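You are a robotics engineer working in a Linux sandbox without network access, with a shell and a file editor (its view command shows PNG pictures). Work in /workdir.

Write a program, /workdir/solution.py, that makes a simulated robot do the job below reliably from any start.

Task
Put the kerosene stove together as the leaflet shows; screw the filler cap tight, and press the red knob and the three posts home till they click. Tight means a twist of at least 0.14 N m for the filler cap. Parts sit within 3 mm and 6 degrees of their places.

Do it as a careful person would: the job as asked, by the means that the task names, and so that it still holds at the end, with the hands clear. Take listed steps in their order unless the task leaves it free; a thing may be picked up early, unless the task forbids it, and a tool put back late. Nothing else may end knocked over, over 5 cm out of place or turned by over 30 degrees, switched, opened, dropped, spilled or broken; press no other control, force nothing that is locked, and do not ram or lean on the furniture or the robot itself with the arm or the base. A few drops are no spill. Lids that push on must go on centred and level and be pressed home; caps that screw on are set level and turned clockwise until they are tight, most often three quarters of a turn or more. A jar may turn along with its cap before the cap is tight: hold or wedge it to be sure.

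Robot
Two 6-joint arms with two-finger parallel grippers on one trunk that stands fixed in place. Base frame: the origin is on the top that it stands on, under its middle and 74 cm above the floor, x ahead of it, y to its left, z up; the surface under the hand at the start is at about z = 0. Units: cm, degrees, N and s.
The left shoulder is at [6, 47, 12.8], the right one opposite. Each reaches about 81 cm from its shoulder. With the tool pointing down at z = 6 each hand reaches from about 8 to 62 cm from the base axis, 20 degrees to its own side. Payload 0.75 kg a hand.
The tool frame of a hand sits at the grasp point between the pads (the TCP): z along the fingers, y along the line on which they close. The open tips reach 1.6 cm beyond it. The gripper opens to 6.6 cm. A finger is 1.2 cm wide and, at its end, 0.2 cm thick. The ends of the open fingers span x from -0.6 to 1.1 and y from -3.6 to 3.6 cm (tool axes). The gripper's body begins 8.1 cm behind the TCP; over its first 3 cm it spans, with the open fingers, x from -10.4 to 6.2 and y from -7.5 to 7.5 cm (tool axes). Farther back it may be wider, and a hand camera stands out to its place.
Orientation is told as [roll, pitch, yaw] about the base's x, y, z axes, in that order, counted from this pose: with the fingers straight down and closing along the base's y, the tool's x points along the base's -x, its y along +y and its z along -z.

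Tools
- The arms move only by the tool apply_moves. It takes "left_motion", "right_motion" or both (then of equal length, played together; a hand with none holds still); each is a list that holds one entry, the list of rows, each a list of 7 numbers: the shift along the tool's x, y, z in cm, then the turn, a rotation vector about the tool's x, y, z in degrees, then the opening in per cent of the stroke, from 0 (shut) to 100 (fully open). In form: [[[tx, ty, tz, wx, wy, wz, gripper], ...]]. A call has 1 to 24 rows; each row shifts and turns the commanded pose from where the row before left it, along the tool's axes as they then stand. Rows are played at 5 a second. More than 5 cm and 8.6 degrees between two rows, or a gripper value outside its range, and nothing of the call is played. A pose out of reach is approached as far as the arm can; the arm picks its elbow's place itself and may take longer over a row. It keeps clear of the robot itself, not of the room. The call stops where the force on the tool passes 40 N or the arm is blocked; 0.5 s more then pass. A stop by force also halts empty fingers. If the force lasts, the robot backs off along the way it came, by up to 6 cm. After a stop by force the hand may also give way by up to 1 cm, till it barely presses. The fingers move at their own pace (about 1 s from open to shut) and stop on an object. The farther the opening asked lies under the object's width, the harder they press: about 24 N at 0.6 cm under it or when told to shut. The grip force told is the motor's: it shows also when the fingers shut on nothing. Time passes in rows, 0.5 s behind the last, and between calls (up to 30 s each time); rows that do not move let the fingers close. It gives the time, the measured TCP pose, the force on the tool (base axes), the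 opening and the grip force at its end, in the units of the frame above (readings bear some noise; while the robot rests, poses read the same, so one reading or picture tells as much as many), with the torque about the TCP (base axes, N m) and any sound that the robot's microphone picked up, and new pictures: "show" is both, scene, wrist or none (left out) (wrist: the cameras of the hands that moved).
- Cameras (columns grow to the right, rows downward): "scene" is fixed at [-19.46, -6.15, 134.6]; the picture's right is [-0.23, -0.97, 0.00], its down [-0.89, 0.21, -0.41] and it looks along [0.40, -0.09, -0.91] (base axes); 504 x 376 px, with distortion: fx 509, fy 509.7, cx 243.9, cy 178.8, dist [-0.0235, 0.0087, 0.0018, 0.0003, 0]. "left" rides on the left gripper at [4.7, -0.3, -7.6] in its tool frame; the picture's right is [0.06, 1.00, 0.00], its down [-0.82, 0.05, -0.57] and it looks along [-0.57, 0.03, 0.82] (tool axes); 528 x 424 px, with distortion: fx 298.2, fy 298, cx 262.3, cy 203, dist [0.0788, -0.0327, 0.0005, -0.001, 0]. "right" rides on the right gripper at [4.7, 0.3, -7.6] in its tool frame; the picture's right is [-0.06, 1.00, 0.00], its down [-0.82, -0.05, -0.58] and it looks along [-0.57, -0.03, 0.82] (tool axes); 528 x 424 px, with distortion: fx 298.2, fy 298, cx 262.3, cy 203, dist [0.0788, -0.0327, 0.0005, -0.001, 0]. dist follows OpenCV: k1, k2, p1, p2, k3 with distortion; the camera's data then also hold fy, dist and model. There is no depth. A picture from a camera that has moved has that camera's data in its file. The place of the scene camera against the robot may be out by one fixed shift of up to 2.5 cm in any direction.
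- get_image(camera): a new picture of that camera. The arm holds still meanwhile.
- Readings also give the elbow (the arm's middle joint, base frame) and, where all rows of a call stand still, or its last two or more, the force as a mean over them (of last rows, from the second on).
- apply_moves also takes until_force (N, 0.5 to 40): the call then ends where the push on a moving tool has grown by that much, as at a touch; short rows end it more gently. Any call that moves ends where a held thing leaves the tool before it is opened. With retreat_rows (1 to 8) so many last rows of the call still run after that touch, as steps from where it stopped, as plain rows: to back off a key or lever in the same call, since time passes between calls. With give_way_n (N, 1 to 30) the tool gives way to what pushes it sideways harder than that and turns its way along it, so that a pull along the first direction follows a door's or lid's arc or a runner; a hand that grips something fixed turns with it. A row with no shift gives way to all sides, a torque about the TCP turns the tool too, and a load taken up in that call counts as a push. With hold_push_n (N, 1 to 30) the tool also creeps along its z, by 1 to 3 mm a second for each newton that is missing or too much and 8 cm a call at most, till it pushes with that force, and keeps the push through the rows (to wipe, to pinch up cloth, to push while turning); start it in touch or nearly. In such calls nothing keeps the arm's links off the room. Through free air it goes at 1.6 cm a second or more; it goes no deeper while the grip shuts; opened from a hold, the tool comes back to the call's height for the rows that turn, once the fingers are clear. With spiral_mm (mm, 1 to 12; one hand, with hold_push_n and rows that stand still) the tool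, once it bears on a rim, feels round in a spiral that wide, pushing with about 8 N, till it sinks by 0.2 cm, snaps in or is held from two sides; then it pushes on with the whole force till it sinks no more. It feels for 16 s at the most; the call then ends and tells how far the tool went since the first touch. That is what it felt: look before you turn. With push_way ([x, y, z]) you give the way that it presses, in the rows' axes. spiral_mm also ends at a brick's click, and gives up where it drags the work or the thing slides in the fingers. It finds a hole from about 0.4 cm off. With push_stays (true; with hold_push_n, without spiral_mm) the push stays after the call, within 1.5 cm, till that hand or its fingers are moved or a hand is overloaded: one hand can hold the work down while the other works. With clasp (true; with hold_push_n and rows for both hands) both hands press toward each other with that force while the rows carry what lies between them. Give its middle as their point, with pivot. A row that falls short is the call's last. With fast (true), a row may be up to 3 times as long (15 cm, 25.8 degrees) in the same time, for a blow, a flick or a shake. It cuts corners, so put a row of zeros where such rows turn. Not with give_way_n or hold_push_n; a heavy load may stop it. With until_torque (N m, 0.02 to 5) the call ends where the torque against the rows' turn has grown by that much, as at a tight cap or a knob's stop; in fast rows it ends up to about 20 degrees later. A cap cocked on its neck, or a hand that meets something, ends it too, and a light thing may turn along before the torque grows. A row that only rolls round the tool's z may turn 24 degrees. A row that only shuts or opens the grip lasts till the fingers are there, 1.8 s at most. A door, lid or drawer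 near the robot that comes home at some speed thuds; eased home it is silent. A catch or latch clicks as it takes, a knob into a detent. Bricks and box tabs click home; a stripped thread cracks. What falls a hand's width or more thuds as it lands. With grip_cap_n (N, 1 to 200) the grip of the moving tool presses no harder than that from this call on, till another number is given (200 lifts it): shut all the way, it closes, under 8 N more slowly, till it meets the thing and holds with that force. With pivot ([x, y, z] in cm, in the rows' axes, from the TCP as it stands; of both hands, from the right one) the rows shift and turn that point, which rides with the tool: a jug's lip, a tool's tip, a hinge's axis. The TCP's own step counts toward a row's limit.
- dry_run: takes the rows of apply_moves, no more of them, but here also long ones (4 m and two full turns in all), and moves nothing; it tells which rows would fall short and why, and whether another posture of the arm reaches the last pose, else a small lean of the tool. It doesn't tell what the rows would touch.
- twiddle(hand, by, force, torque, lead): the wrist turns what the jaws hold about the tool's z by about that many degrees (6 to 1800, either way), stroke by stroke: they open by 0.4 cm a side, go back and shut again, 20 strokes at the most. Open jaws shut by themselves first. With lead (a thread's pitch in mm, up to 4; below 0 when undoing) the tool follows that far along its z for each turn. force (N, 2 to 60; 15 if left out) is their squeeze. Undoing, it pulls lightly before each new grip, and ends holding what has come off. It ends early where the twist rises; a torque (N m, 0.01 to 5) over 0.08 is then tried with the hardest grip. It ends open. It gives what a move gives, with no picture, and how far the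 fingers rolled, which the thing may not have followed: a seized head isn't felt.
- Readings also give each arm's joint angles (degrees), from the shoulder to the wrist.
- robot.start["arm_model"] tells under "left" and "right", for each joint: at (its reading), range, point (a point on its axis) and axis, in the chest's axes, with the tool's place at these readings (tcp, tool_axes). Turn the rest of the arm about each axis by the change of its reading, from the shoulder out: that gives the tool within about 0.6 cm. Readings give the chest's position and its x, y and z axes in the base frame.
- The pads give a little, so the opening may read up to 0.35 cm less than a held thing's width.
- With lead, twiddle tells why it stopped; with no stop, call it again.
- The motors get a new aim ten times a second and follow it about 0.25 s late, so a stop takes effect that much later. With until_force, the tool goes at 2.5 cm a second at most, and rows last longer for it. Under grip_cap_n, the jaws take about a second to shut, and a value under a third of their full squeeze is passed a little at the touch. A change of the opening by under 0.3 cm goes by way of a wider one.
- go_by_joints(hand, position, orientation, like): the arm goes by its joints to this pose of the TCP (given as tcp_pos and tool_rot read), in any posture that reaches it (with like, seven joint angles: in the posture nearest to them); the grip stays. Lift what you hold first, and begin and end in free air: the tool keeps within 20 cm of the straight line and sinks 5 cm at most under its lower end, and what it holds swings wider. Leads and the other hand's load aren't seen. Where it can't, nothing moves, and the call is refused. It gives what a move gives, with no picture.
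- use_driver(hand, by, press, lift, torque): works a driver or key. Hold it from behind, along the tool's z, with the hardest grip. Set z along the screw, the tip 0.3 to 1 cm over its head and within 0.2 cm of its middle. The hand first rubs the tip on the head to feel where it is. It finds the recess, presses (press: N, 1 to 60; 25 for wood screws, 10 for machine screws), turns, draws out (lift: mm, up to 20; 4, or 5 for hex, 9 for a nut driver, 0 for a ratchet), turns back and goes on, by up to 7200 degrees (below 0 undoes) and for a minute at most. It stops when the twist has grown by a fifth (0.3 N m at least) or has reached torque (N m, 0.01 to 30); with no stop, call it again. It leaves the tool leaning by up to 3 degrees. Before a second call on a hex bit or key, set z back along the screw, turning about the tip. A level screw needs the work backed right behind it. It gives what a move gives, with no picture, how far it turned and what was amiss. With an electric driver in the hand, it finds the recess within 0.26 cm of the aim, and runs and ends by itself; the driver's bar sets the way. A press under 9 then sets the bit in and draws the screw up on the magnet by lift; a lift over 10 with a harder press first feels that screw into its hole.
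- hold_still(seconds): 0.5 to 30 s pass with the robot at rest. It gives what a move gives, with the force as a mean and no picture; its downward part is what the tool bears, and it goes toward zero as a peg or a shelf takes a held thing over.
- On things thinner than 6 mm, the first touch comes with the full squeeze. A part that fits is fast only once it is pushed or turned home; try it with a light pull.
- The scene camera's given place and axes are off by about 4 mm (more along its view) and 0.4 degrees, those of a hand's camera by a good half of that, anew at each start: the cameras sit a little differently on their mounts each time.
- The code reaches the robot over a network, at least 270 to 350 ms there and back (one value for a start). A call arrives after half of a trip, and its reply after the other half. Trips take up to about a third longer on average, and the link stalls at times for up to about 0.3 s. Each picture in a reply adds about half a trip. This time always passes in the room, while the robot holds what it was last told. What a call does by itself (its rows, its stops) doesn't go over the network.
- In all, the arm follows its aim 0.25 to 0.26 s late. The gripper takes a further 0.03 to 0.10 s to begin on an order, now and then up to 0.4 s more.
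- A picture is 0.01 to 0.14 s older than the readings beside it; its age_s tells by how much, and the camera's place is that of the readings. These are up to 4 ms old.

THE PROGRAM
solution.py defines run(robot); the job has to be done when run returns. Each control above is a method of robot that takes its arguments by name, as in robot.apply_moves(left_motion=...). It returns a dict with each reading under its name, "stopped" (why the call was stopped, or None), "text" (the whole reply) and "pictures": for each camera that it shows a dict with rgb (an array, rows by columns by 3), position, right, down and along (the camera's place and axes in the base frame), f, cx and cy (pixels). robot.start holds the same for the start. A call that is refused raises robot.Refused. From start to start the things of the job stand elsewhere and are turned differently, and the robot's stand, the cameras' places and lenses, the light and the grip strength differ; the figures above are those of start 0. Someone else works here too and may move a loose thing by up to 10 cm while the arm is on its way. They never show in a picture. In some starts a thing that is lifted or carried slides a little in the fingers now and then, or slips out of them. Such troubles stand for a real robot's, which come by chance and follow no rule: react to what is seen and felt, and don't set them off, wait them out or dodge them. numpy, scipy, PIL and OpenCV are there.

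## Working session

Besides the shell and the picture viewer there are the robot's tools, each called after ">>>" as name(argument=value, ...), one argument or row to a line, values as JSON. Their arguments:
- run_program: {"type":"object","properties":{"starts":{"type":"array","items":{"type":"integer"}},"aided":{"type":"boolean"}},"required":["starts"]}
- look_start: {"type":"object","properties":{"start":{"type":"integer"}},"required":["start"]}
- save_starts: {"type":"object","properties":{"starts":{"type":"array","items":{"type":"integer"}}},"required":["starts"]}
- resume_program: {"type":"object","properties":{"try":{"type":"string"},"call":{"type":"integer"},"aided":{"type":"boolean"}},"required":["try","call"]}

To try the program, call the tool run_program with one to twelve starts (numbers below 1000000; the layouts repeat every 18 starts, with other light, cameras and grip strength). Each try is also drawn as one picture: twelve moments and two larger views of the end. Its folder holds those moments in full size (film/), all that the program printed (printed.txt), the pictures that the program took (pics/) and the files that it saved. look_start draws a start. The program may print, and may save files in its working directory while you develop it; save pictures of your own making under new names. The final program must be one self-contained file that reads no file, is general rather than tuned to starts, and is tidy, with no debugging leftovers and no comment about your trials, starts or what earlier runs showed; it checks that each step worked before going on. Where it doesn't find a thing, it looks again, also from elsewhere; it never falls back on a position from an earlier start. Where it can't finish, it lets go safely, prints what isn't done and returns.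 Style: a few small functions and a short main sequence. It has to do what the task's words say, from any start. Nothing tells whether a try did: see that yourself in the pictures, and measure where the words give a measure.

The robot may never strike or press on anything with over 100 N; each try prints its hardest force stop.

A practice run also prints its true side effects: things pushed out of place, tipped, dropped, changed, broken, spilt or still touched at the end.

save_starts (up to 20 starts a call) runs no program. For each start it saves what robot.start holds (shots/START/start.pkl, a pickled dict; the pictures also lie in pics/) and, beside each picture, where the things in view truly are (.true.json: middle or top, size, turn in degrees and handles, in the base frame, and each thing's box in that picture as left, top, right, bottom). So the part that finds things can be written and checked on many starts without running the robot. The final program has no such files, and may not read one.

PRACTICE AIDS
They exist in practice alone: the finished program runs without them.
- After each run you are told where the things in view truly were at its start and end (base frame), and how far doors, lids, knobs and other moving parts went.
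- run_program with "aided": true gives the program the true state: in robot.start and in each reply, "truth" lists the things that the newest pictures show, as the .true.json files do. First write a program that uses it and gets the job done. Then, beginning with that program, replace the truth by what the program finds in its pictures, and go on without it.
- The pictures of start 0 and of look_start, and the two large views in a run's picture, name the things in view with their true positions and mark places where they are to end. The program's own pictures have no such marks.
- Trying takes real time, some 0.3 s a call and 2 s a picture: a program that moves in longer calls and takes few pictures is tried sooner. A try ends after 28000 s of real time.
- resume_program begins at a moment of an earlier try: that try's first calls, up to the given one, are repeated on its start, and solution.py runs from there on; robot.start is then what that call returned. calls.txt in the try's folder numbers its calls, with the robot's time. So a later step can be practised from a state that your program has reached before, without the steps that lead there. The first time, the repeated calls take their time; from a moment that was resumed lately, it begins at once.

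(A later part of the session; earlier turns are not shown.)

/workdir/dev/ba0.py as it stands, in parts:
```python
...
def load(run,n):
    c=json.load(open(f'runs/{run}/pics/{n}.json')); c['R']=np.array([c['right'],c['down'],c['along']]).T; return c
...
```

>>> run_program(
  starts=[4,9],
  aided=true,
)

```text
start 4: the program ran to its end; ended at 177 s after 66 calls; force stops 0; side effects: none; picture: runs/007_start4/film.png
truly, at the start (base frame, cm): stove tank middle [33.0, -18.0, 4.3], turned -90.0 degrees; burner plate middle [39.6, 0.9, 1.0], turned -89.0 degrees; narrow sleeve middle [39.7, 13.3, 3.6], turned 83.0 degrees; wide sleeve middle [43.5, -58.7, 3.6], turned 79.0 degrees; heat shield middle [27.3, -56.7, 3.0], turned 99.0 degrees; flame spreader middle [48.4, -22.3, 1.2], turned 82.0 degrees; pot ring middle [38.7, -39.4, 1.2], turned -90.0 degrees; steel post middle [25.3, 8.9, 7.2], turned 65.0 degrees; steel post middle [22.8, 3.5, 7.2], turned 65.0 degrees; steel post middle [20.2, -1.9, 7.2], turned 65.0 degrees; filler cap middle [18.6, -24.0, 0.9], turned 65.0 degrees; wick knob middle [24.0, -31.4, 1.0], turned 110.0 degrees; cinnamon cup middle [40.7, 47.5, 2.0], turned 90.0 degrees; coriander cup middle [32.3, 47.2, 2.0], turned 90.0 degrees; cardamom cup middle [32.7, 39.2, 2.0], turned 90.0 degrees; cup lid middle [41.0, 39.3, 0.6], turned 90.0 degrees
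truly, at the end (base frame, cm): stove tank middle [32.9, -18.0, 4.3], turned -90.0 degrees; burner plate middle [39.6, 0.9, 1.0], turned -89.0 degrees; narrow sleeve middle [39.7, 13.3, 3.6], turned 83.0 degrees; wide sleeve middle [43.5, -58.7, 3.6], turned 79.0 degrees; heat shield middle [27.3, -56.7, 3.0], turned 99.0 degrees; flame spreader middle [48.4, -22.3, 1.2], turned 82.0 degrees; pot ring middle [38.7, -39.4, 1.2], turned -90.0 degrees; steel post middle [25.3, 8.9, 7.2], turned 65.0 degrees; steel post middle [22.8, 3.5, 7.2], turned 65.0 degrees; steel post middle [20.2, -1.9, 7.2], turned 65.0 degrees; filler cap middle [28.9, -11.2, 6.4], turned 66.0 degrees; wick knob middle [29.0, -24.9, 6.4], turned 111.0 degrees; drilled holder middle [18.5, 5.5, 1.1], turned -115.0 degrees; cinnamon cup middle [40.7, 47.5, 2.0], turned 90.0 degrees; coriander cup middle [32.3, 47.2, 2.0], turned 90.0 degrees; cardamom cup middle [32.7, 39.2, 2.0], turned 90.0 degrees
 try: main(Spy(robot))
         ~~~~^^^^^^^^^^^^
  File "solution.py", line 818, in run
    where(arm,held,seat,'twiddled')
    ~~~~~^^^^^^^^^^^^^^^^^^^^^^^^^^
  File "solution.py", line 798, in where
    def where(arm,held,seat,tag): note(tag,'rel',between(seat,arm.tool()@held),'F',arm.reply['right_force'],'w',arm.width,'over',(arm.forward(arm.q)-arm.command)[:3,3])
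                                                                                                                                  ~~~~~~~~~~~~~~~~~~^~~~~~~~~~~~
TypeError: unsupported operand type(s) for -: 'float' and 'NoneType'

start 9: the program ran to its end; ended at 156 s after 68 calls; force stops 0; side effects: none; picture: runs/007_start9/film.png
truly, at the start (base frame, cm): stove tank middle [33.0, -18.0, 4.3], turned -90.0 degrees; wick tube middle [24.0, 12.9, 3.1], turned 79.0 degrees; wick tube middle [27.5, 7.2, 3.1], turned 79.0 degrees; wick tube middle [26.6, 2.2, 3.1], turned 79.0 degrees; burner plate middle [45.0, 0.3, 1.0], turned -87.0 degrees; narrow sleeve middle [44.7, 14.7, 3.6], turned 60.0 degrees; wide sleeve middle [39.9, -57.9, 3.6], turned 78.0 degrees; heat shield middle [22.1, -55.6, 3.0], turned 120.0 degrees; flame spreader middle [48.6, -23.6, 1.2], turned 69.0 degrees; pot ring middle [39.5, -40.0, 1.2], turned -90.0 degrees; steel post middle [33.1, 9.7, 7.2], turned 79.0 degrees; steel post middle [32.0, 3.8, 7.2], turned 79.0 degrees; steel post middle [30.9, -2.1, 7.2], turned 79.0 degrees; filler cap middle [18.7, -25.8, 0.9], turned 99.0 degrees; wick knob middle [21.2, -38.2, 1.0], turned 78.0 degrees; cinnamon cup middle [40.7, 47.5, 2.0], turned 90.0 degrees
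truly, at the end (base frame, cm): stove tank middle [33.0, -17.8, 4.3], turned -91.0 degrees; wick tube middle [24.0, 12.9, 3.1], turned 79.0 degrees; wick tube middle [27.5, 7.2, 3.1], turned 79.0 degrees; wick tube middle [26.6, 2.2, 3.1], turned 79.0 degrees; burner plate middle [45.0, 0.3, 1.0], turned -87.0 degrees; narrow sleeve middle [44.7, 14.7, 3.6], turned 60.0 degrees; wide sleeve middle [39.9, -57.9, 3.6], turned 78.0 degrees; heat shield middle [22.1, -55.6, 3.0], turned 120.0 degrees; flame spreader middle [48.6, -23.6, 1.2], turned 69.0 degrees; pot ring middle [39.5, -40.0, 1.2], turned -90.0 degrees; steel post middle [33.1, 9.7, 7.2], turned 79.0 degrees; steel post middle [32.0, 3.8, 7.2], turned 79.0 degrees; steel post middle [30.9, -2.1, 7.2], turned 79.0 degrees; filler cap middle [29.1, -10.9, 6.8], turned -135.0 degrees; drilled holder middle [27.3, 4.7, 1.1], turned -101.0 degrees; cinnamon cup middle [40.7, 47.5, 2.0], turned 90.0 degrees
 try: main(Spy(robot))
         ~~~~^^^^^^^^^^^^
  File "solution.py", line 818, in run
    where(arm,held,seat,'twiddled')
    ~~~~~^^^^^^^^^^^^^^^^^^^^^^^^^^
  File "solution.py", line 798, in where
    def where(arm,held,seat,tag): note(tag,'rel',between(seat,arm.tool()@held),'F',arm.reply['right_force'],'w',arm.width,'over',(arm.forward(arm.q)-arm.command)[:3,3])
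                                                                                                                                  ~~~~~~~~~~~~~~~~~~^~~~~~~~~~~~
TypeError: unsupported operand type(s) for -: 'float' and 'NoneType'
```

```bash
cd /workdir; cut -c1-260 runs/007_start4/log.txt
```

```text
[0 0] travel [np.float64(0.0), np.float64(0.2), np.float64(0.4), np.float64(0.6), np.float64(0.8), np.float64(1.0), np.float64(1.2), np.float64(1.4)] gap 8.09
[2 4]    play 12 miss [-0.15  0.38 -0.44 -0.14  0.1  -0.23] cm [ 0.23  0.03 -0.03] w 6.59 F [-3.1, -3.8, -3.3]
[3 5] view 1 cal 0.69
[3 5] adjust [-0.13  0.15  0.14  0.66  0.14 -0.04 -0.   -0.   -0.   -0.78  1.05 -0.07] [ 32.49 -17.72] 1.62 rms 0.06
[3 5] travel [np.float64(0.0), np.float64(0.2), np.float64(0.4), np.float64(0.6), np.float64(0.8), np.float64(1.3), np.float64(2.3), np.float64(3.2)] gap 8.24
[4 10]    play 15 miss [-0.14 -0.61  0.26  0.47 -0.11 -0.17] cm [-0.12 -0.09  0.19] w 6.59 F [2.6, 2.0, 0.5]
[5 11] view 2 cal 0.62
[5 11] adjust [-0.06  0.24  0.24  2.03  0.01  0.36 -0.16  0.03 -0.09 -0.14  0.08  0.64] [ 32.3  -17.29] 0.88 rms 0.13
[5 11] travel [np.float64(0.0), np.float64(0.2), np.float64(0.4), np.float64(0.6), np.float64(1.0), np.float64(3.4), np.float64(9.8), np.float64(14.2)] gap 9.0
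[6 15]    play 8 miss [-0.03  0.23 -0.13  0.07  0.11  0.16] cm [ 0.02  0.02 -0.07] w 6.59 F [0.6, 0.9, 1.7]
[7 16] view 3 cal 0.57
[7 16] adjust [ 0.07  0.05 -0.11  1.92  0.61  0.56 -0.4  -0.18  0.17 -0.26 -0.14  1.  ] [ 32.47 -17.61] 0.45 rms 0.35
[7 16] travel [np.float64(0.0), np.float64(0.2), np.float64(0.4), np.float64(0.6), np.float64(0.8), np.float64(1.3), np.float64(4.9), np.float64(14.9)] gap 7.14
[8 21]    play 16 miss [ 0.17 -0.03  0.51 -0.07 -0.4   0.13] cm [-0.1  -0.   -0.23] w 6.59 F [-2.7, -5.1, -1.1]
[9 22] view 4 cal 0.68
[9 22] adjust [ 0.    0.15 -0.25  1.98  0.63  0.55 -0.39 -0.17  0.19 -0.24 -0.21  0.99] [ 32.53 -17.56] 0.37 rms 0.32
[9 22] travel [np.float64(0.0), np.float64(0.2), np.float64(0.4), np.float64(0.6), np.float64(0.8), np.float64(1.0), np.float64(1.2), np.float64(1.4)] gap 7.26
[10 27]    play 18 miss [ 0.13 -0.37 -0.28 -0.63  0.32  0.21] cm [-0.03 -0.14  0.27] w 6.59 F [3.5, 1.3, 0.6]
[11 28] view 5 cal 0.59
[11 28] adjust [ 0.   -0.08 -0.08  2.05  0.56  0.56 -0.42 -0.16  0.26 -0.11 -0.23  0.99] [ 32.51 -17.6 ] 0.36 rms 0.44
[11 28] travel [np.float64(0.0), np.float64(0.2), np.float64(0.4), np.float64(0.6), np.float64(0.8), np.float64(1.0), np.float64(1.2), np.float64(1.4)] gap 9.0
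[12 32]    play 11 miss [-0.05  0.09 -0.14  0.22  0.29 -0.14] cm [-0.04 -0.   -0.01] w 6.59 F [2.2, 2.6, 1.0]
[13 33] view 6 cal 0.64
[13 33] adjust [-0.   -0.17  0.02  2.06  0.49  0.56 -0.44 -0.14  0.26 -0.04 -0.19  1.  ] [ 32.5  -17.59] 0.35 rms 0.43
[13 33] travel [np.float64(0.0), np.float64(0.2), np.float64(0.4), np.float64(0.6), np.float64(0.8), np.float64(1.0), np.float64(1.2), np.float64(1.4)] gap 8.3
[14 36]    play 9 miss [ 0.13 -0.14  0.38 -0.4  -0.33  0.4 ] cm [-0.09 -0.1  -0.15] w 6.59 F [-3.5, -1.2, -0.6]
[15 37] view 7 cal 0.55
[15 37] adjust [-0.   -0.16  0.02  2.06  0.46  0.54 -0.43 -0.13  0.26 -0.02 -0.22  0.96] [ 32.51 -17.58] 0.44 rms 0.46
[15 37] travel [np.float64(0.0), np.float64(0.2), np.float64(0.4), np.float64(0.6), np.float64(0.8), np.float64(1.0), np.float64(1.2), np.float64(1.4)] gap 8.27
[16 42]    play 14 miss [-0.03  0.54 -0.19  0.09  0.03 -0.11] cm [ 0.07  0.08 -0.24] w 6.59 F [-3.0, -2.5, -1.2]
[17 42] view 8 cal 0.66
[17 42] adjust [-0.   -0.14 -0.    2.04  0.46  0.51 -0.43 -0.15  0.26 -0.04 -0.22  0.92] [ 32.53 -17.57] 0.51 rms 0.46
[17 42] grasp knob cost 1.4 lean 8.0 heading 45.0 [ 24.  -31.4   0. ]
[17 42] travel [np.float64(0.0), np.float64(0.2), np.float64(0.4), np.float64(0.6), np.float64(0.8), np.float64(1.0), np.float64(1.2), np.float64(1.5)] gap 8.2
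[18 47]    play 12 miss [-0.08 -0.67 -0.2  -0.03 -0.02 -0.16] cm [0.17 0.09 0.38] w 6.59 F [2.3, 2.5, 0.5]
[19 48] found 0.54 64 [0.05 0.47 0.   0.   0.   0.  ]
[19 48] view 9 pre knob 0.54
[20 50]    play 3 miss [-0.1   0.46 -0.34  0.05  0.46 -0.06] cm [ 0.03 -0.02 -0.06] w 4.4 F [1.4, -0.1, 2.9]
[21 52]    play 4 miss [-0.16  0.49 -0.39  0.3   0.3  -0.44] cm [ 0.07  0.05 -0.06] w 4.4 F [0.3, 0.2, 1.4]
[21 52] at grip [-0.07 -0.01  0.07 -0.19  0.39 -0.03]
[22 53]    play 5 miss [ 0.09  0.01 -0.08  0.29  0.39 -0.25] cm [-0.12  0.02  0.01] w 2.44 F [-0.3, 0.1, 0.4]
[22 53] closed 2.44 26.6 moved [ 0.07  0.1  -0.02 -0.21  0.3  -0.11]
[23 55]    play 4 miss [-0.08 -0.05 -0.04  0.4  -0.01 -0.59] cm [-0.02  0.07  0.04] w 2.44 F [-0.2, -1.1, -2.9]
[23 55] travel [np.float64(0.6), np.float64(0.4), np.float64(0.5), np.float64(0.7), np.float64(0.9), np.float64(1.1), np.float64(1.3), np.float64(1.5)] gap 3.06
[24 58]    play 9 miss [-0.18  0.23  0.16  0.29  0.17 -0.34] cm [-0.1  -0.12 -0.23] w 2.44 F [-1.3, -1.6, 0.0]
[25 59]    play 2 miss [-0.22  0.36 -0.36  0.16  0.16 -0.32] cm [ 0.15  0.04 -0.03] w 2.44 F [0.1, 0.1, 1.1]
[26 60] load 0.63 31 [-0.02 -0.    0.07  0.17  0.07 -0.04]
[26 60] tank 0.51 418 [-0.03 -0.02  0.02 -0.    0.03  0.  ]
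[26 60] view 10 hover knob 0.51
[27 62]    play 2 miss [ 0.12  0.21 -0.26 -0.09  0.36  0.29] cm [-0.02  0.04 -0.  ] w 2.44 F [0.6, 0.4, 2.0]
[28 63] load 0.65 32 [-0.01 -0.    0.04  0.1   0.41 -0.02]
[28 63] tank 0.49 393 [-0.06 -0.02  0.05 -0.04  0.03  0.1 ]
[28 63] view 11 hover knob 0.49
[28 63] trim [-0.01 -0.05  0.01] tilt [-0.11  0.71] z 1.51
[29 64]    play 2 miss [-0.05  0.02  0.02 -0.1  -0.06 -0.07] cm [ 0.05 -0.04 -0.02] w 2.44 F [1.4, 1.5, -0.9]
[29 64] trim [-0.05  0.04 -0.  ] tilt [-0.31  0.79] z 1.48
[30 66]    play 2 miss [-0.04 -0.09 -0.02  0.16  0.01 -0.01] cm [-0.01  0.03  0.06] w 2.44 F [2.0, 1.5, 0.7]
[30 66] trim [ 0.01 -0.04  0.  ] tilt [-0.01  0.7 ] z 1.55
[30 66] hover rel [ 0.02  0.03  1.55 -0.01  0.7  -0.1 ] F [2.0, 1.5, 0.7] w 2.44 over [-0.08 -0.3  -0.57]
[31 67] down 1.25 rel [-0.12  0.02  1.21 -0.02  0.61 -0.23] F [0.5, 0.8, 1.5] w 2.44 over [-0.01 -0.22 -0.12]
[32 68] down 0.95 rel [-0.01  0.08  0.96  0.17  0.51 -0.32] F [0.3, 0.8, 0.7] w 2.44 over [ 0.02 -0.11 -0.07]
[33 69] down 0.65 rel [-0.03  0.08  0.74  0.16  0.61 -0.23] F [0.8, 0.8, 2.4] w 2.44 over [ 0.01 -0.13  0.01]
[34 70] down 0.35 rel [ 0.14  0.05  0.58  0.17  0.21 -0.35] F [0.3, -1.2, 7.3] w 2.44 over [ 0.14 -0.04  0.15]
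[35 71] down 0.05 rel [ 0.09  0.01  0.07  0.04  0.41 -0.39] F [1.0, 0.3, 1.8] w 2.44 over [ 0.13 -0.09 -0.06]
[36 72]   >> apply_moves heard: snap
[36 72] down -0.25 rel [ 0.12 -0.03 -0.17  0.04  0.31 -0.31] F [-0.3, -0.9, 9.1] w 2.44 over [ 0.18 -0.11 -0.  ]
[37 73] down -0.55 rel [ 0.12 -0.04 -0.19  0.04  0.21 -0.31] F [-2.3, -2.9, 14.4] w 2.44 over [ 0.19 -0.11  0.29]
[38 74] down -0.85 rel [ 0.14 -0.03 -0.2   0.04  0.01 -0.32] F [-3.2, -4.2, 17.1] w 2.44 over [ 0.19 -0.1   0.58]
[39 75] down -1.15 rel [ 0.18  0.   -0.3   0.04 -0.29 -0.34] F [-4.0, -4.0, 18.4] w 2.44 over [ 0.19 -0.06  0.77]
[40 76] down -1.45 rel [ 0.25  0.   -0.42  0.05 -0.59 -0.35] F [-5.3, -6.9, 23.5] w 2.44 over [ 0.23 -0.02  0.95]
[41 77] down -1.75 rel [ 0.27 -0.04 -0.54  0.04 -0.69 -0.47] F [-9.4, -7.5, 27.9] w 2.34 over [ 0.27 -0.03  1.13]
[42 78] view 12 pressed
[43 79]    play 2 miss [-0.02 -0.12  0.14  0.04 -0.22 -0.13] cm [0.   0.   0.01] w 2.32 F [2.9, 1.5, -2.4]
[43 79] relaxed rel [ 0.29 -0.04 -0.54  0.05 -0.89 -0.37] F [2.9, 1.5, -2.4] w 2.32 over [-0.14 -0.33 -0.63]
[44 81]    play 4 miss [ 0.1   0.02 -0.    0.22 -0.2   0.16] cm [-0.03  0.13 -0.  ] w 3.63 F [1.7, 2.0, -0.2]
[44 81] opened rel [ 0.37  0.08 -0.54  0.25 -1.08 -0.55] F [1.7, 2.0, -0.2] w 3.63 over [-0.17 -0.2  -0.64]
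[45 82]    play 3 miss [ 0.04 -0.59  0.78 -0.08 -0.8   0.03] cm [-0.11 -0.1  -0.03] w 3.63 F [-0.1, -0.7, -3.5]
[46 84]    play 3 miss [-0.   -0.46  0.5   0.02 -0.45 -0.09] cm [-0.08 -0.08  0.01] w 6.59 F [-0.6, 0.1, -2.2]
[47 85] tank after 0.58 [ 0.08  0.05 -0.    0.01  0.04 -0.12]
[47 85] part after 0.68 [-0.   -0.01 -0.07  0.11  0.09  0.  ]
[47 85] view 13 after
[47 85] grasp cap cost 1.7 lean 8.0 heading 60.0 [ 18.6 -24.    0. ]
[47 85] travel [np.float64(0.0), np.float64(0.2), np.float64(0.4), np.float64(0.6), np.float64(0.9), np.float64(1.8), np.float64(3.2), np.float64(4.4)] gap 4.31
[48 88]    play 7 miss [-0.19 -0.68  0.45  0.21 -0.47 -0.48] cm [-0.01 -0.07  0.11] w 6.59 F [1.6, 2.2, 0.6]
[49 89] found 0.52 66 [ 0.04  0.52  0.   -0.   -0.   -0.  ]
[49 89] view 14 pre cap 0.52
[50 91]    play 3 miss [ 0.26  0.8   0.02 -0.47 -0.55  0.72] cm [ 0.02  0.07 -0.35] w 4.61 F [0.4, 0.6, 1.0]
[51 93]    play 4 miss [ 0.15  0.36  0.06 -0.46 -0.25  0.6 ] cm [ 0.01 -0.02 -0.17] w 4.61 F [0.1, 1.1, 1.3]
[51 93] at grip [ 0.04 -0.03  0.17  0.26  0.14  0.08]
[52 95]    play 5 miss [-0.07 -0.02  0.06  0.05 -0.15 -0.3 ] cm [ 0.02  0.   -0.01] w 2.7 F [0.5, 0.2, 0.5]
[52 95] closed 2.7 25.9 moved [-0.01 -0.02  0.01 -0.03 -0.11 -0.19]
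[53 96]    play 4 miss [ 0.11 -0.14  0.08  0.13 -0.03  0.19] cm [-0.09  0.01  0.03] w 2.7 F [-0.4, 0.4, -2.3]
[53 96] travel [np.float64(2.2), np.float64(0.5), np.float64(0.5), np.float64(0.7), np.float64(0.9), np.float64(1.3), np.float64(3.5), np.float64(7.8)] gap 2.88
[54 100]    play 14 miss [ 0.07  0.42  0.48 -0.23 -0.37  0.25] cm [-0.05 -0.11 -0.55] w 2.7 F [-2.3, -4.4, -1.5]
[55 101]    play 2 miss [ 0.04  0.33 -0.42  0.04  0.35  0.05] cm [ 0.01  0.1  -0.04] w 2.7 F [0.1, 0.5, 0.8]
[56 102] load 0.59 35 [ 0.   -0.01  0.07 -0.07 -0.19  0.02]
[56 102] tank 0.58 285 [-0.01  0.02  0.01  0.    0.   -0.04]
[56 102] view 15 hover cap 0.58
[57 104]    play 2 miss [-0.05 -0.01 -0.04  0.14 -0.02 -0.14] cm [0.01 0.02 0.02] w 2.7 F [0.1, 1.0, 0.9]
[58 105] load 0.54 35 [-0.01 -0.    0.02 -0.01 -0.14  0.  ]
[58 105] tank 0.57 210 [-0.01 -0.02  0.01  0.01 -0.   -0.07]
[58 105] view 16 hover cap 0.57
[58 105] trim [-0.01 -0.04 -0.  ] tilt [ 0.13 -0.16] z 1.32
[58 105] hover rel [ 0.04  0.02  1.32  0.13 -0.16  0.1 ] F [0.3, -0.7, 1.2] w 2.7 over [ 0.1  -0.19 -0.36]
[59 106] down 1.02 rel [ 0.1   0.07  1.08  0.13 -0.16  0.09] F [0.8, 0.9, 0.8] w 2.7 over [ 0.14 -0.13 -0.28]
[60 108] down 0.72 rel [ 0.05  0.06  0.78  0.12 -0.06  0.07] F [0.4, 1.2, 1.4] w 2.7 over [ 0.11 -0.17 -0.28]
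[61 108] down 0.42 rel [-0.01  0.03  0.45  0.1  -0.06 -0.05] F [0.4, 0.7, 0.4] w 2.7 over [ 0.1  -0.23 -0.31]
[62 110] down 0.12 rel [ 0.02 -0.01  0.27  0.1  -0.07 -0.06] F [-0.5, -3.0, 9.7] w 2.7 over [ 0.14 -0.25 -0.19]
[63 110] down -0.18 rel [ 0.02 -0.01  0.27  0.1  -0.07 -0.06] F [-1.6, -3.5, 13.3] w 2.7 over [ 0.14 -0.25  0.11]
[64 112] view 17 pressed
[65 113]    play 2 miss [ 0.01  0.02 -0.03 -0.02  0.02  0.12] cm [0.   0.01 0.  ] w 2.7 F [0.3, -0.2, 1.7]
[65 113] relaxed rel [ 0.03 -0.    0.27  0.1  -0.16 -0.16] F [0.3, -0.2, 1.7] w 2.7 over [-0.01 -0.43 -1.01]
[66 176]   >> twiddle fingers rolled: 680.0 | strokes: 7
[66 176] Traceback (most recent call last):
  File "solution.py", line 777, in note_run
    try: main(Spy(robot))
         ~~~~^^^^^^^^^^^^
  File "solution.py", line 818, in run
    where(arm,held,seat,'twiddled')
    ~~~~~^^^^^^^^^^^^^^^^^^^^^^^^^^
  File "solution.py", line 798, in where
    def where(arm,held,seat,tag): note(tag,'rel',between(seat,arm.tool()@held),'F',arm.reply['right_force'],'w',arm.width,'over',(arm.forward(arm.q)-arm.command)[:3,3])
                                                                                                                                  ~~~~~~~~~~~~~~~~~~^~~~~~~~~~~~
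TypeError: unsupported operand type(s) for -: 'float' and 'NoneType'

[66 176] real 187.01 cpu 8.94
```

```bash
cd /workdir; grep -v "play\|view\|adjust\|travel" runs/007_start9/log.txt | cut -c1-330
```

```text
[17 42] grasp knob cost 2.14 lean 0.0 heading 30.0 [ 21.2 -38.2   0. ]
[19 48] found 0.45 62 [-0.06 -0.11  0.    0.    0.   -0.  ]
[21 51] at grip [ 0.09  0.05  0.05 -0.04  0.64  0.03]
[22 53] closed 2.5 29.1 moved [ 0.05  0.01  0.04 -0.1  -0.    0.1 ]
[26 60] load 0.49 30 [-0.   -0.    0.    0.14  0.52  0.  ]
[26 60] tank 0.51 411 [-0.06 -0.01  0.03  0.    0.03 -0.05]
[28 63] load 0.62 30 [-0.01 -0.    0.04  0.14  0.4   0.  ]
[28 63] tank 0.5 396 [-0.01  0.02  0.04 -0.02  0.04  0.07]
[28 63] trim [-0.06 -0.08  0.  ] tilt [-0.16  0.51] z 1.55
[29 64] trim [-0.05 -0.03  0.  ] tilt [-0.16  0.61] z 1.54
[30 66] trim [-0.05 -0.03  0.  ] tilt [-0.16  0.61] z 1.54
[31 67] hover rel [ 0.05 -0.01  1.54 -0.16  0.61 -0.07] F [1.3, -0.1, 0.4] w 2.5 over [-0.19 -0.16 -0.6 ]
[32 68] down 1.24 rel [ 0.03  0.03  1.19 -0.05  0.61  0.05] F [-0.5, 0.7, 2.1] w 2.5 over [-0.11 -0.01 -0.11]
[33 69] down 0.94 rel [-0.02  0.03  0.9  -0.04  0.61  0.07] F [-0.2, 0.3, 1.1] w 2.5 over [-0.14 -0.04 -0.11]
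[34 70] down 0.64 rel [ 0.06  0.03  0.52 -0.03  0.51 -0.  ] F [1.1, 0.4, 1.5] w 2.5 over [-0.09  0.   -0.19]
[35 71] down 0.34 rel [ 0.03  0.01  0.3  -0.02  0.51  0.01] F [0.2, 0.6, 1.3] w 2.5 over [-0.09 -0.03 -0.11]
[36 72] down 0.04 rel [ 0.05  0.02 -0.01 -0.01  0.31  0.03] F [0.4, 0.0, 3.4] w 2.5 over [-0.1  -0.01 -0.12]
[37 73]   >> apply_moves heard: snap
[37 73] down -0.26 rel [ 0.06  0.01 -0.09 -0.01  0.31  0.04] F [-1.5, 0.7, 10.4] w 2.5 over [-0.08 -0.01  0.1 ]
[38 74] down -0.56 rel [ 0.07  0.01 -0.1  -0.01  0.31  0.04] F [-2.2, -2.3, 17.4] w 2.5 over [-0.09 -0.    0.39]
[39 75] down -0.86 rel [ 0.07  0.02 -0.11  0.08  0.11  0.05] F [-4.7, -4.5, 22.6] w 2.5 over [-0.09 -0.    0.68]
[40 76] down -1.16 rel [ 0.15  0.01 -0.21  0.08 -0.19  0.06] F [-4.8, -4.7, 24.0] w 2.5 over [-0.05  0.04  0.88]
[41 77] down -1.46 rel [ 0.2   0.01 -0.33 -0.02 -0.39  0.07] F [-6.3, -5.7, 23.6] w 2.5 over [-0.01  0.07  1.07]
[42 78] down -1.76 rel [ 0.28 -0.   -0.62 -0.01 -0.69  0.1 ] F [-6.1, -5.5, 25.2] w 2.5 over [0.05 0.11 1.08]
[44 80] relaxed rel [ 0.29 -0.01 -0.63 -0.01 -0.69  0.1 ] F [-1.7, -1.1, -0.2] w 2.5 over [-0.29 -0.23 -0.59]
[45 83] opened rel [ 0.41  0.07 -0.6   0.18 -1.   -0.09] F [1.2, 1.6, 0.0] w 3.58 over [-0.26 -0.1  -0.57]
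[48 86] tank after 0.55 [ 0.04 -0.02  0.01  0.03  0.04  0.03]
[48 86] part after 0.71 [-0.   -0.01 -0.04  0.09  0.07  0.  ]
[48 86] grasp cap cost 1.66 lean 8.0 heading 60.0 [ 18.7 -25.8   0. ]
[50 91] found 0.53 66 [-0.14 -0.3  -0.    0.   -0.    0.  ]
[52 95] at grip [-0.03  0.11  0.14 -0.1   0.08 -0.31]
[53 96] closed 2.69 29.1 moved [-0.13 -0.03 -0.03  0.12 -0.2   0.09]
[57 104] load 0.4 35 [ 0.07  0.    0.01  0.04  1.68 -0.01]
[57 104] tank 0.53 290 [ 0.09  0.06  0.04  0.01  0.01 -0.14]
[59 107] load 0.52 36 [ 0.    0.    0.03 -0.02  1.06  0.01]
[59 107] tank 0.52 239 [ 0.03 -0.02  0.04  0.02  0.01  0.02]
[59 107] trim [ 0.04  0.11 -0.  ] tilt [-0.17  1.13] z 1.23
[60 108] trim [-0.03 -0.03 -0.  ] tilt [0.02 0.72] z 1.21
[60 108] hover rel [0.04 0.   1.21 0.02 0.72 0.05] F [-0.8, -0.8, -0.6] w 2.69 over [-0.26 -0.42 -1.07]
[61 109] down 0.91 rel [ 0.09  0.1   0.87  0.13  0.82 -0.02] F [-0.8, 0.4, 1.0] w 2.69 over [-0.18 -0.09 -0.39]
[62 110] down 0.61 rel [ 0.1   0.09  0.76  0.13  0.82 -0.02] F [0.6, -1.0, 5.8] w 2.69 over [-0.18 -0.09 -0.2 ]
[63 111] down 0.31 rel [0.14 0.1  0.66 0.23 0.62 0.02] F [0.4, -2.1, 6.4] w 2.69 over [-0.16 -0.06  0.  ]
[64 112] down 0.01 rel [0.21 0.11 0.33 0.24 0.42 0.04] F [-0.6, -1.3, 7.0] w 2.66 over [-0.12 -0.01 -0.03]
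[65 113] down -0.29 rel [0.22 0.1  0.33 0.23 0.42 0.04] F [-2.1, -3.1, 12.8] w 2.66 over [-0.11 -0.02  0.27]
[67 116] relaxed rel [0.23 0.1  0.33 0.23 0.32 0.04] F [-1.5, -2.7, 2.2] w 2.66 over [-0.29 -0.43 -1.02]
[68 156]   >> twiddle fingers rolled: 192.0 | strokes: 4 | stopped: the twist at the wrist rose to the torque asked for
[68 156] Traceback (most recent call last):
  File "solution.py", line 777, in note_run
    try: main(Spy(robot))
         ~~~~^^^^^^^^^^^^
  File "solution.py", line 818, in run
    where(arm,held,seat,'twiddled')
    ~~~~~^^^^^^^^^^^^^^^^^^^^^^^^^^
  File "solution.py", line 798, in where
    def where(arm,held,seat,tag): note(tag,'rel',between(seat,arm.tool()@held),'F',arm.reply['right_force'],'w',arm.width,'over',(arm.forward(arm.q)-arm.command)[:3,3])
                                                                                                                                  ~~~~~~~~~~~~~~~~~~^~~~~~~~~~~~
TypeError: unsupported operand type(s) for -: 'float' and 'NoneType'

[68 156] real 163.41 cpu 8.7
```

```bash
cd /workdir; ls runs/007_start9 runs/007_start9/film; cat > ov.py <<'E'
import sys,cv2,numpy as np
# ov.py run scale ncols n... -> v/a.png   (n may be run:n)
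run=sys.argv[1]; s=float(sys.argv[2]); n=int(sys.argv[3]); ims=[]
for a in sys.argv[4:]:
    if ':' in a: run,a=a.split(':')
    lo,_,hi=a.partition('-')
    for k in range(int(lo),int(hi or lo)+1):
        im=cv2.imread(f'/workdir/runs/{run}/ov/{k:03d}.jpg')
        if im is not None: ims.append(cv2.resize(im,(int(1056*s),int(848*s)),interpolation=cv2.INTER_AREA))
while len(ims)%n: ims.append(ims[0]*0)
cv2.imwrite('/workdir/v/a.png',np.vstack([np.hstack(ims[i:i+n]) for i in range(0,len(ims),n)]))
E
python3 ov.py 007_start4 0.6 3 9 11 12 13 16 17 007_start9:14 16 17; tail -3 runs/007_start9/calls.txt | cut -c1-300; python3 - <<'E'
import pickle
for r in ('4','9'):
    L=pickle.load(open(f'/workdir/runs/007_start{r}/log.pkl','rb'))
    print([l for l in L if 'name' in l][-1]['r']['text'])
E
```

```text
runs/007_start9:
calls.txt
film
film.png
log.pkl
log.txt
ov
pics
printed.txt
solution.py

runs/007_start9/film:
00_0s.png
01_12s.png
02_27s.png
03_41s.png
04_53s.png
05_64s.png
06_70s.png
07_80s.png
08_91s.png
09_102s.png
10_114s.png
11_156s.png
66 114.5 s apply_moves
67 115.8 s apply_moves
68 156.1 s twiddle
clock: 176.4
left_tcp_pos: [39.69, 47.05, 30.17]
left_tool_rot: [0.0, 1.2, 0.0]
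left_force: [0.5, -0.4, 0.6]
left_mean force: [0.44, 0.13, 0.48]
left_moment: [-0.02, 0.0, -0.01]
left_width: 6.59
left_grip_force: 0.0
left_joint angles: [-0.1, -1.8, 0.0, 78.0, 0.0, 105.1, -0.2]
left_elbow: [11.0, 46.99, 43.01]
right_tcp_pos: [28.82, -11.11, 6.84]
right_tool_rot: [6.4, 4.6, -95.3]
right_force: [-1.7, -3.5, -1.2]
right_mean force: [-1.51, -3.04, -0.76]
right_moment: [0.0, -0.01, 0.06]
right_width: 6.38
right_grip_force: 0.2
right_joint angles: [59.3, 14.8, 0.0, 102.3, -4.6, 56.0, 157.1]
right_elbow: [12.82, -35.5, 40.29]
chest position: [0.01, -0.02, 12.8]
chest axes: [[1.0, 0.0, 0.0], [0.0, 1.0, 0.0], [0.0, 0.0, 1.0]]
fingers rolled: 680.0
strokes: 7
clock: 156.1
left_tcp_pos: [39.45, 47.11, 20.26]
left_tool_rot: [0.2, 1.0, 0.1]
left_force: [-0.5, -0.1, 0.0]
left_mean force: [0.02, -0.05, 0.26]
left_moment: [0.0, 0.02, -0.01]
left_width: 6.59
left_grip_force: 0.1
left_joint angles: [-0.1, -3.8, 0.0, 99.4, -0.2, 85.5, 0.0]
left_elbow: [9.88, 46.98, 43.11]
right_tcp_pos: [28.86, -11.3, 7.78]
right_tool_rot: [4.4, -9.3, 29.2]
right_force: [0.3, 0.8, 0.1]
right_mean force: [0.11, 0.5, -0.08]
right_moment: [-0.05, 0.01, -0.08]
right_width: 6.59
right_grip_force: 0.1
right_joint angles: [57.6, 12.0, 0.0, 104.7, -0.6, 53.1, 28.3]
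right_elbow: [12.5, -36.82, 40.9]
chest position: [0.01, 0.0, 12.8]
chest axes: [[1.0, 0.0, 0.0], [0.0, 1.0, 0.0], [0.0, 0.0, 1.0]]
fingers rolled: 192.0
strokes: 4
stopped: the twist at the wrist rose to the torque asked for
```

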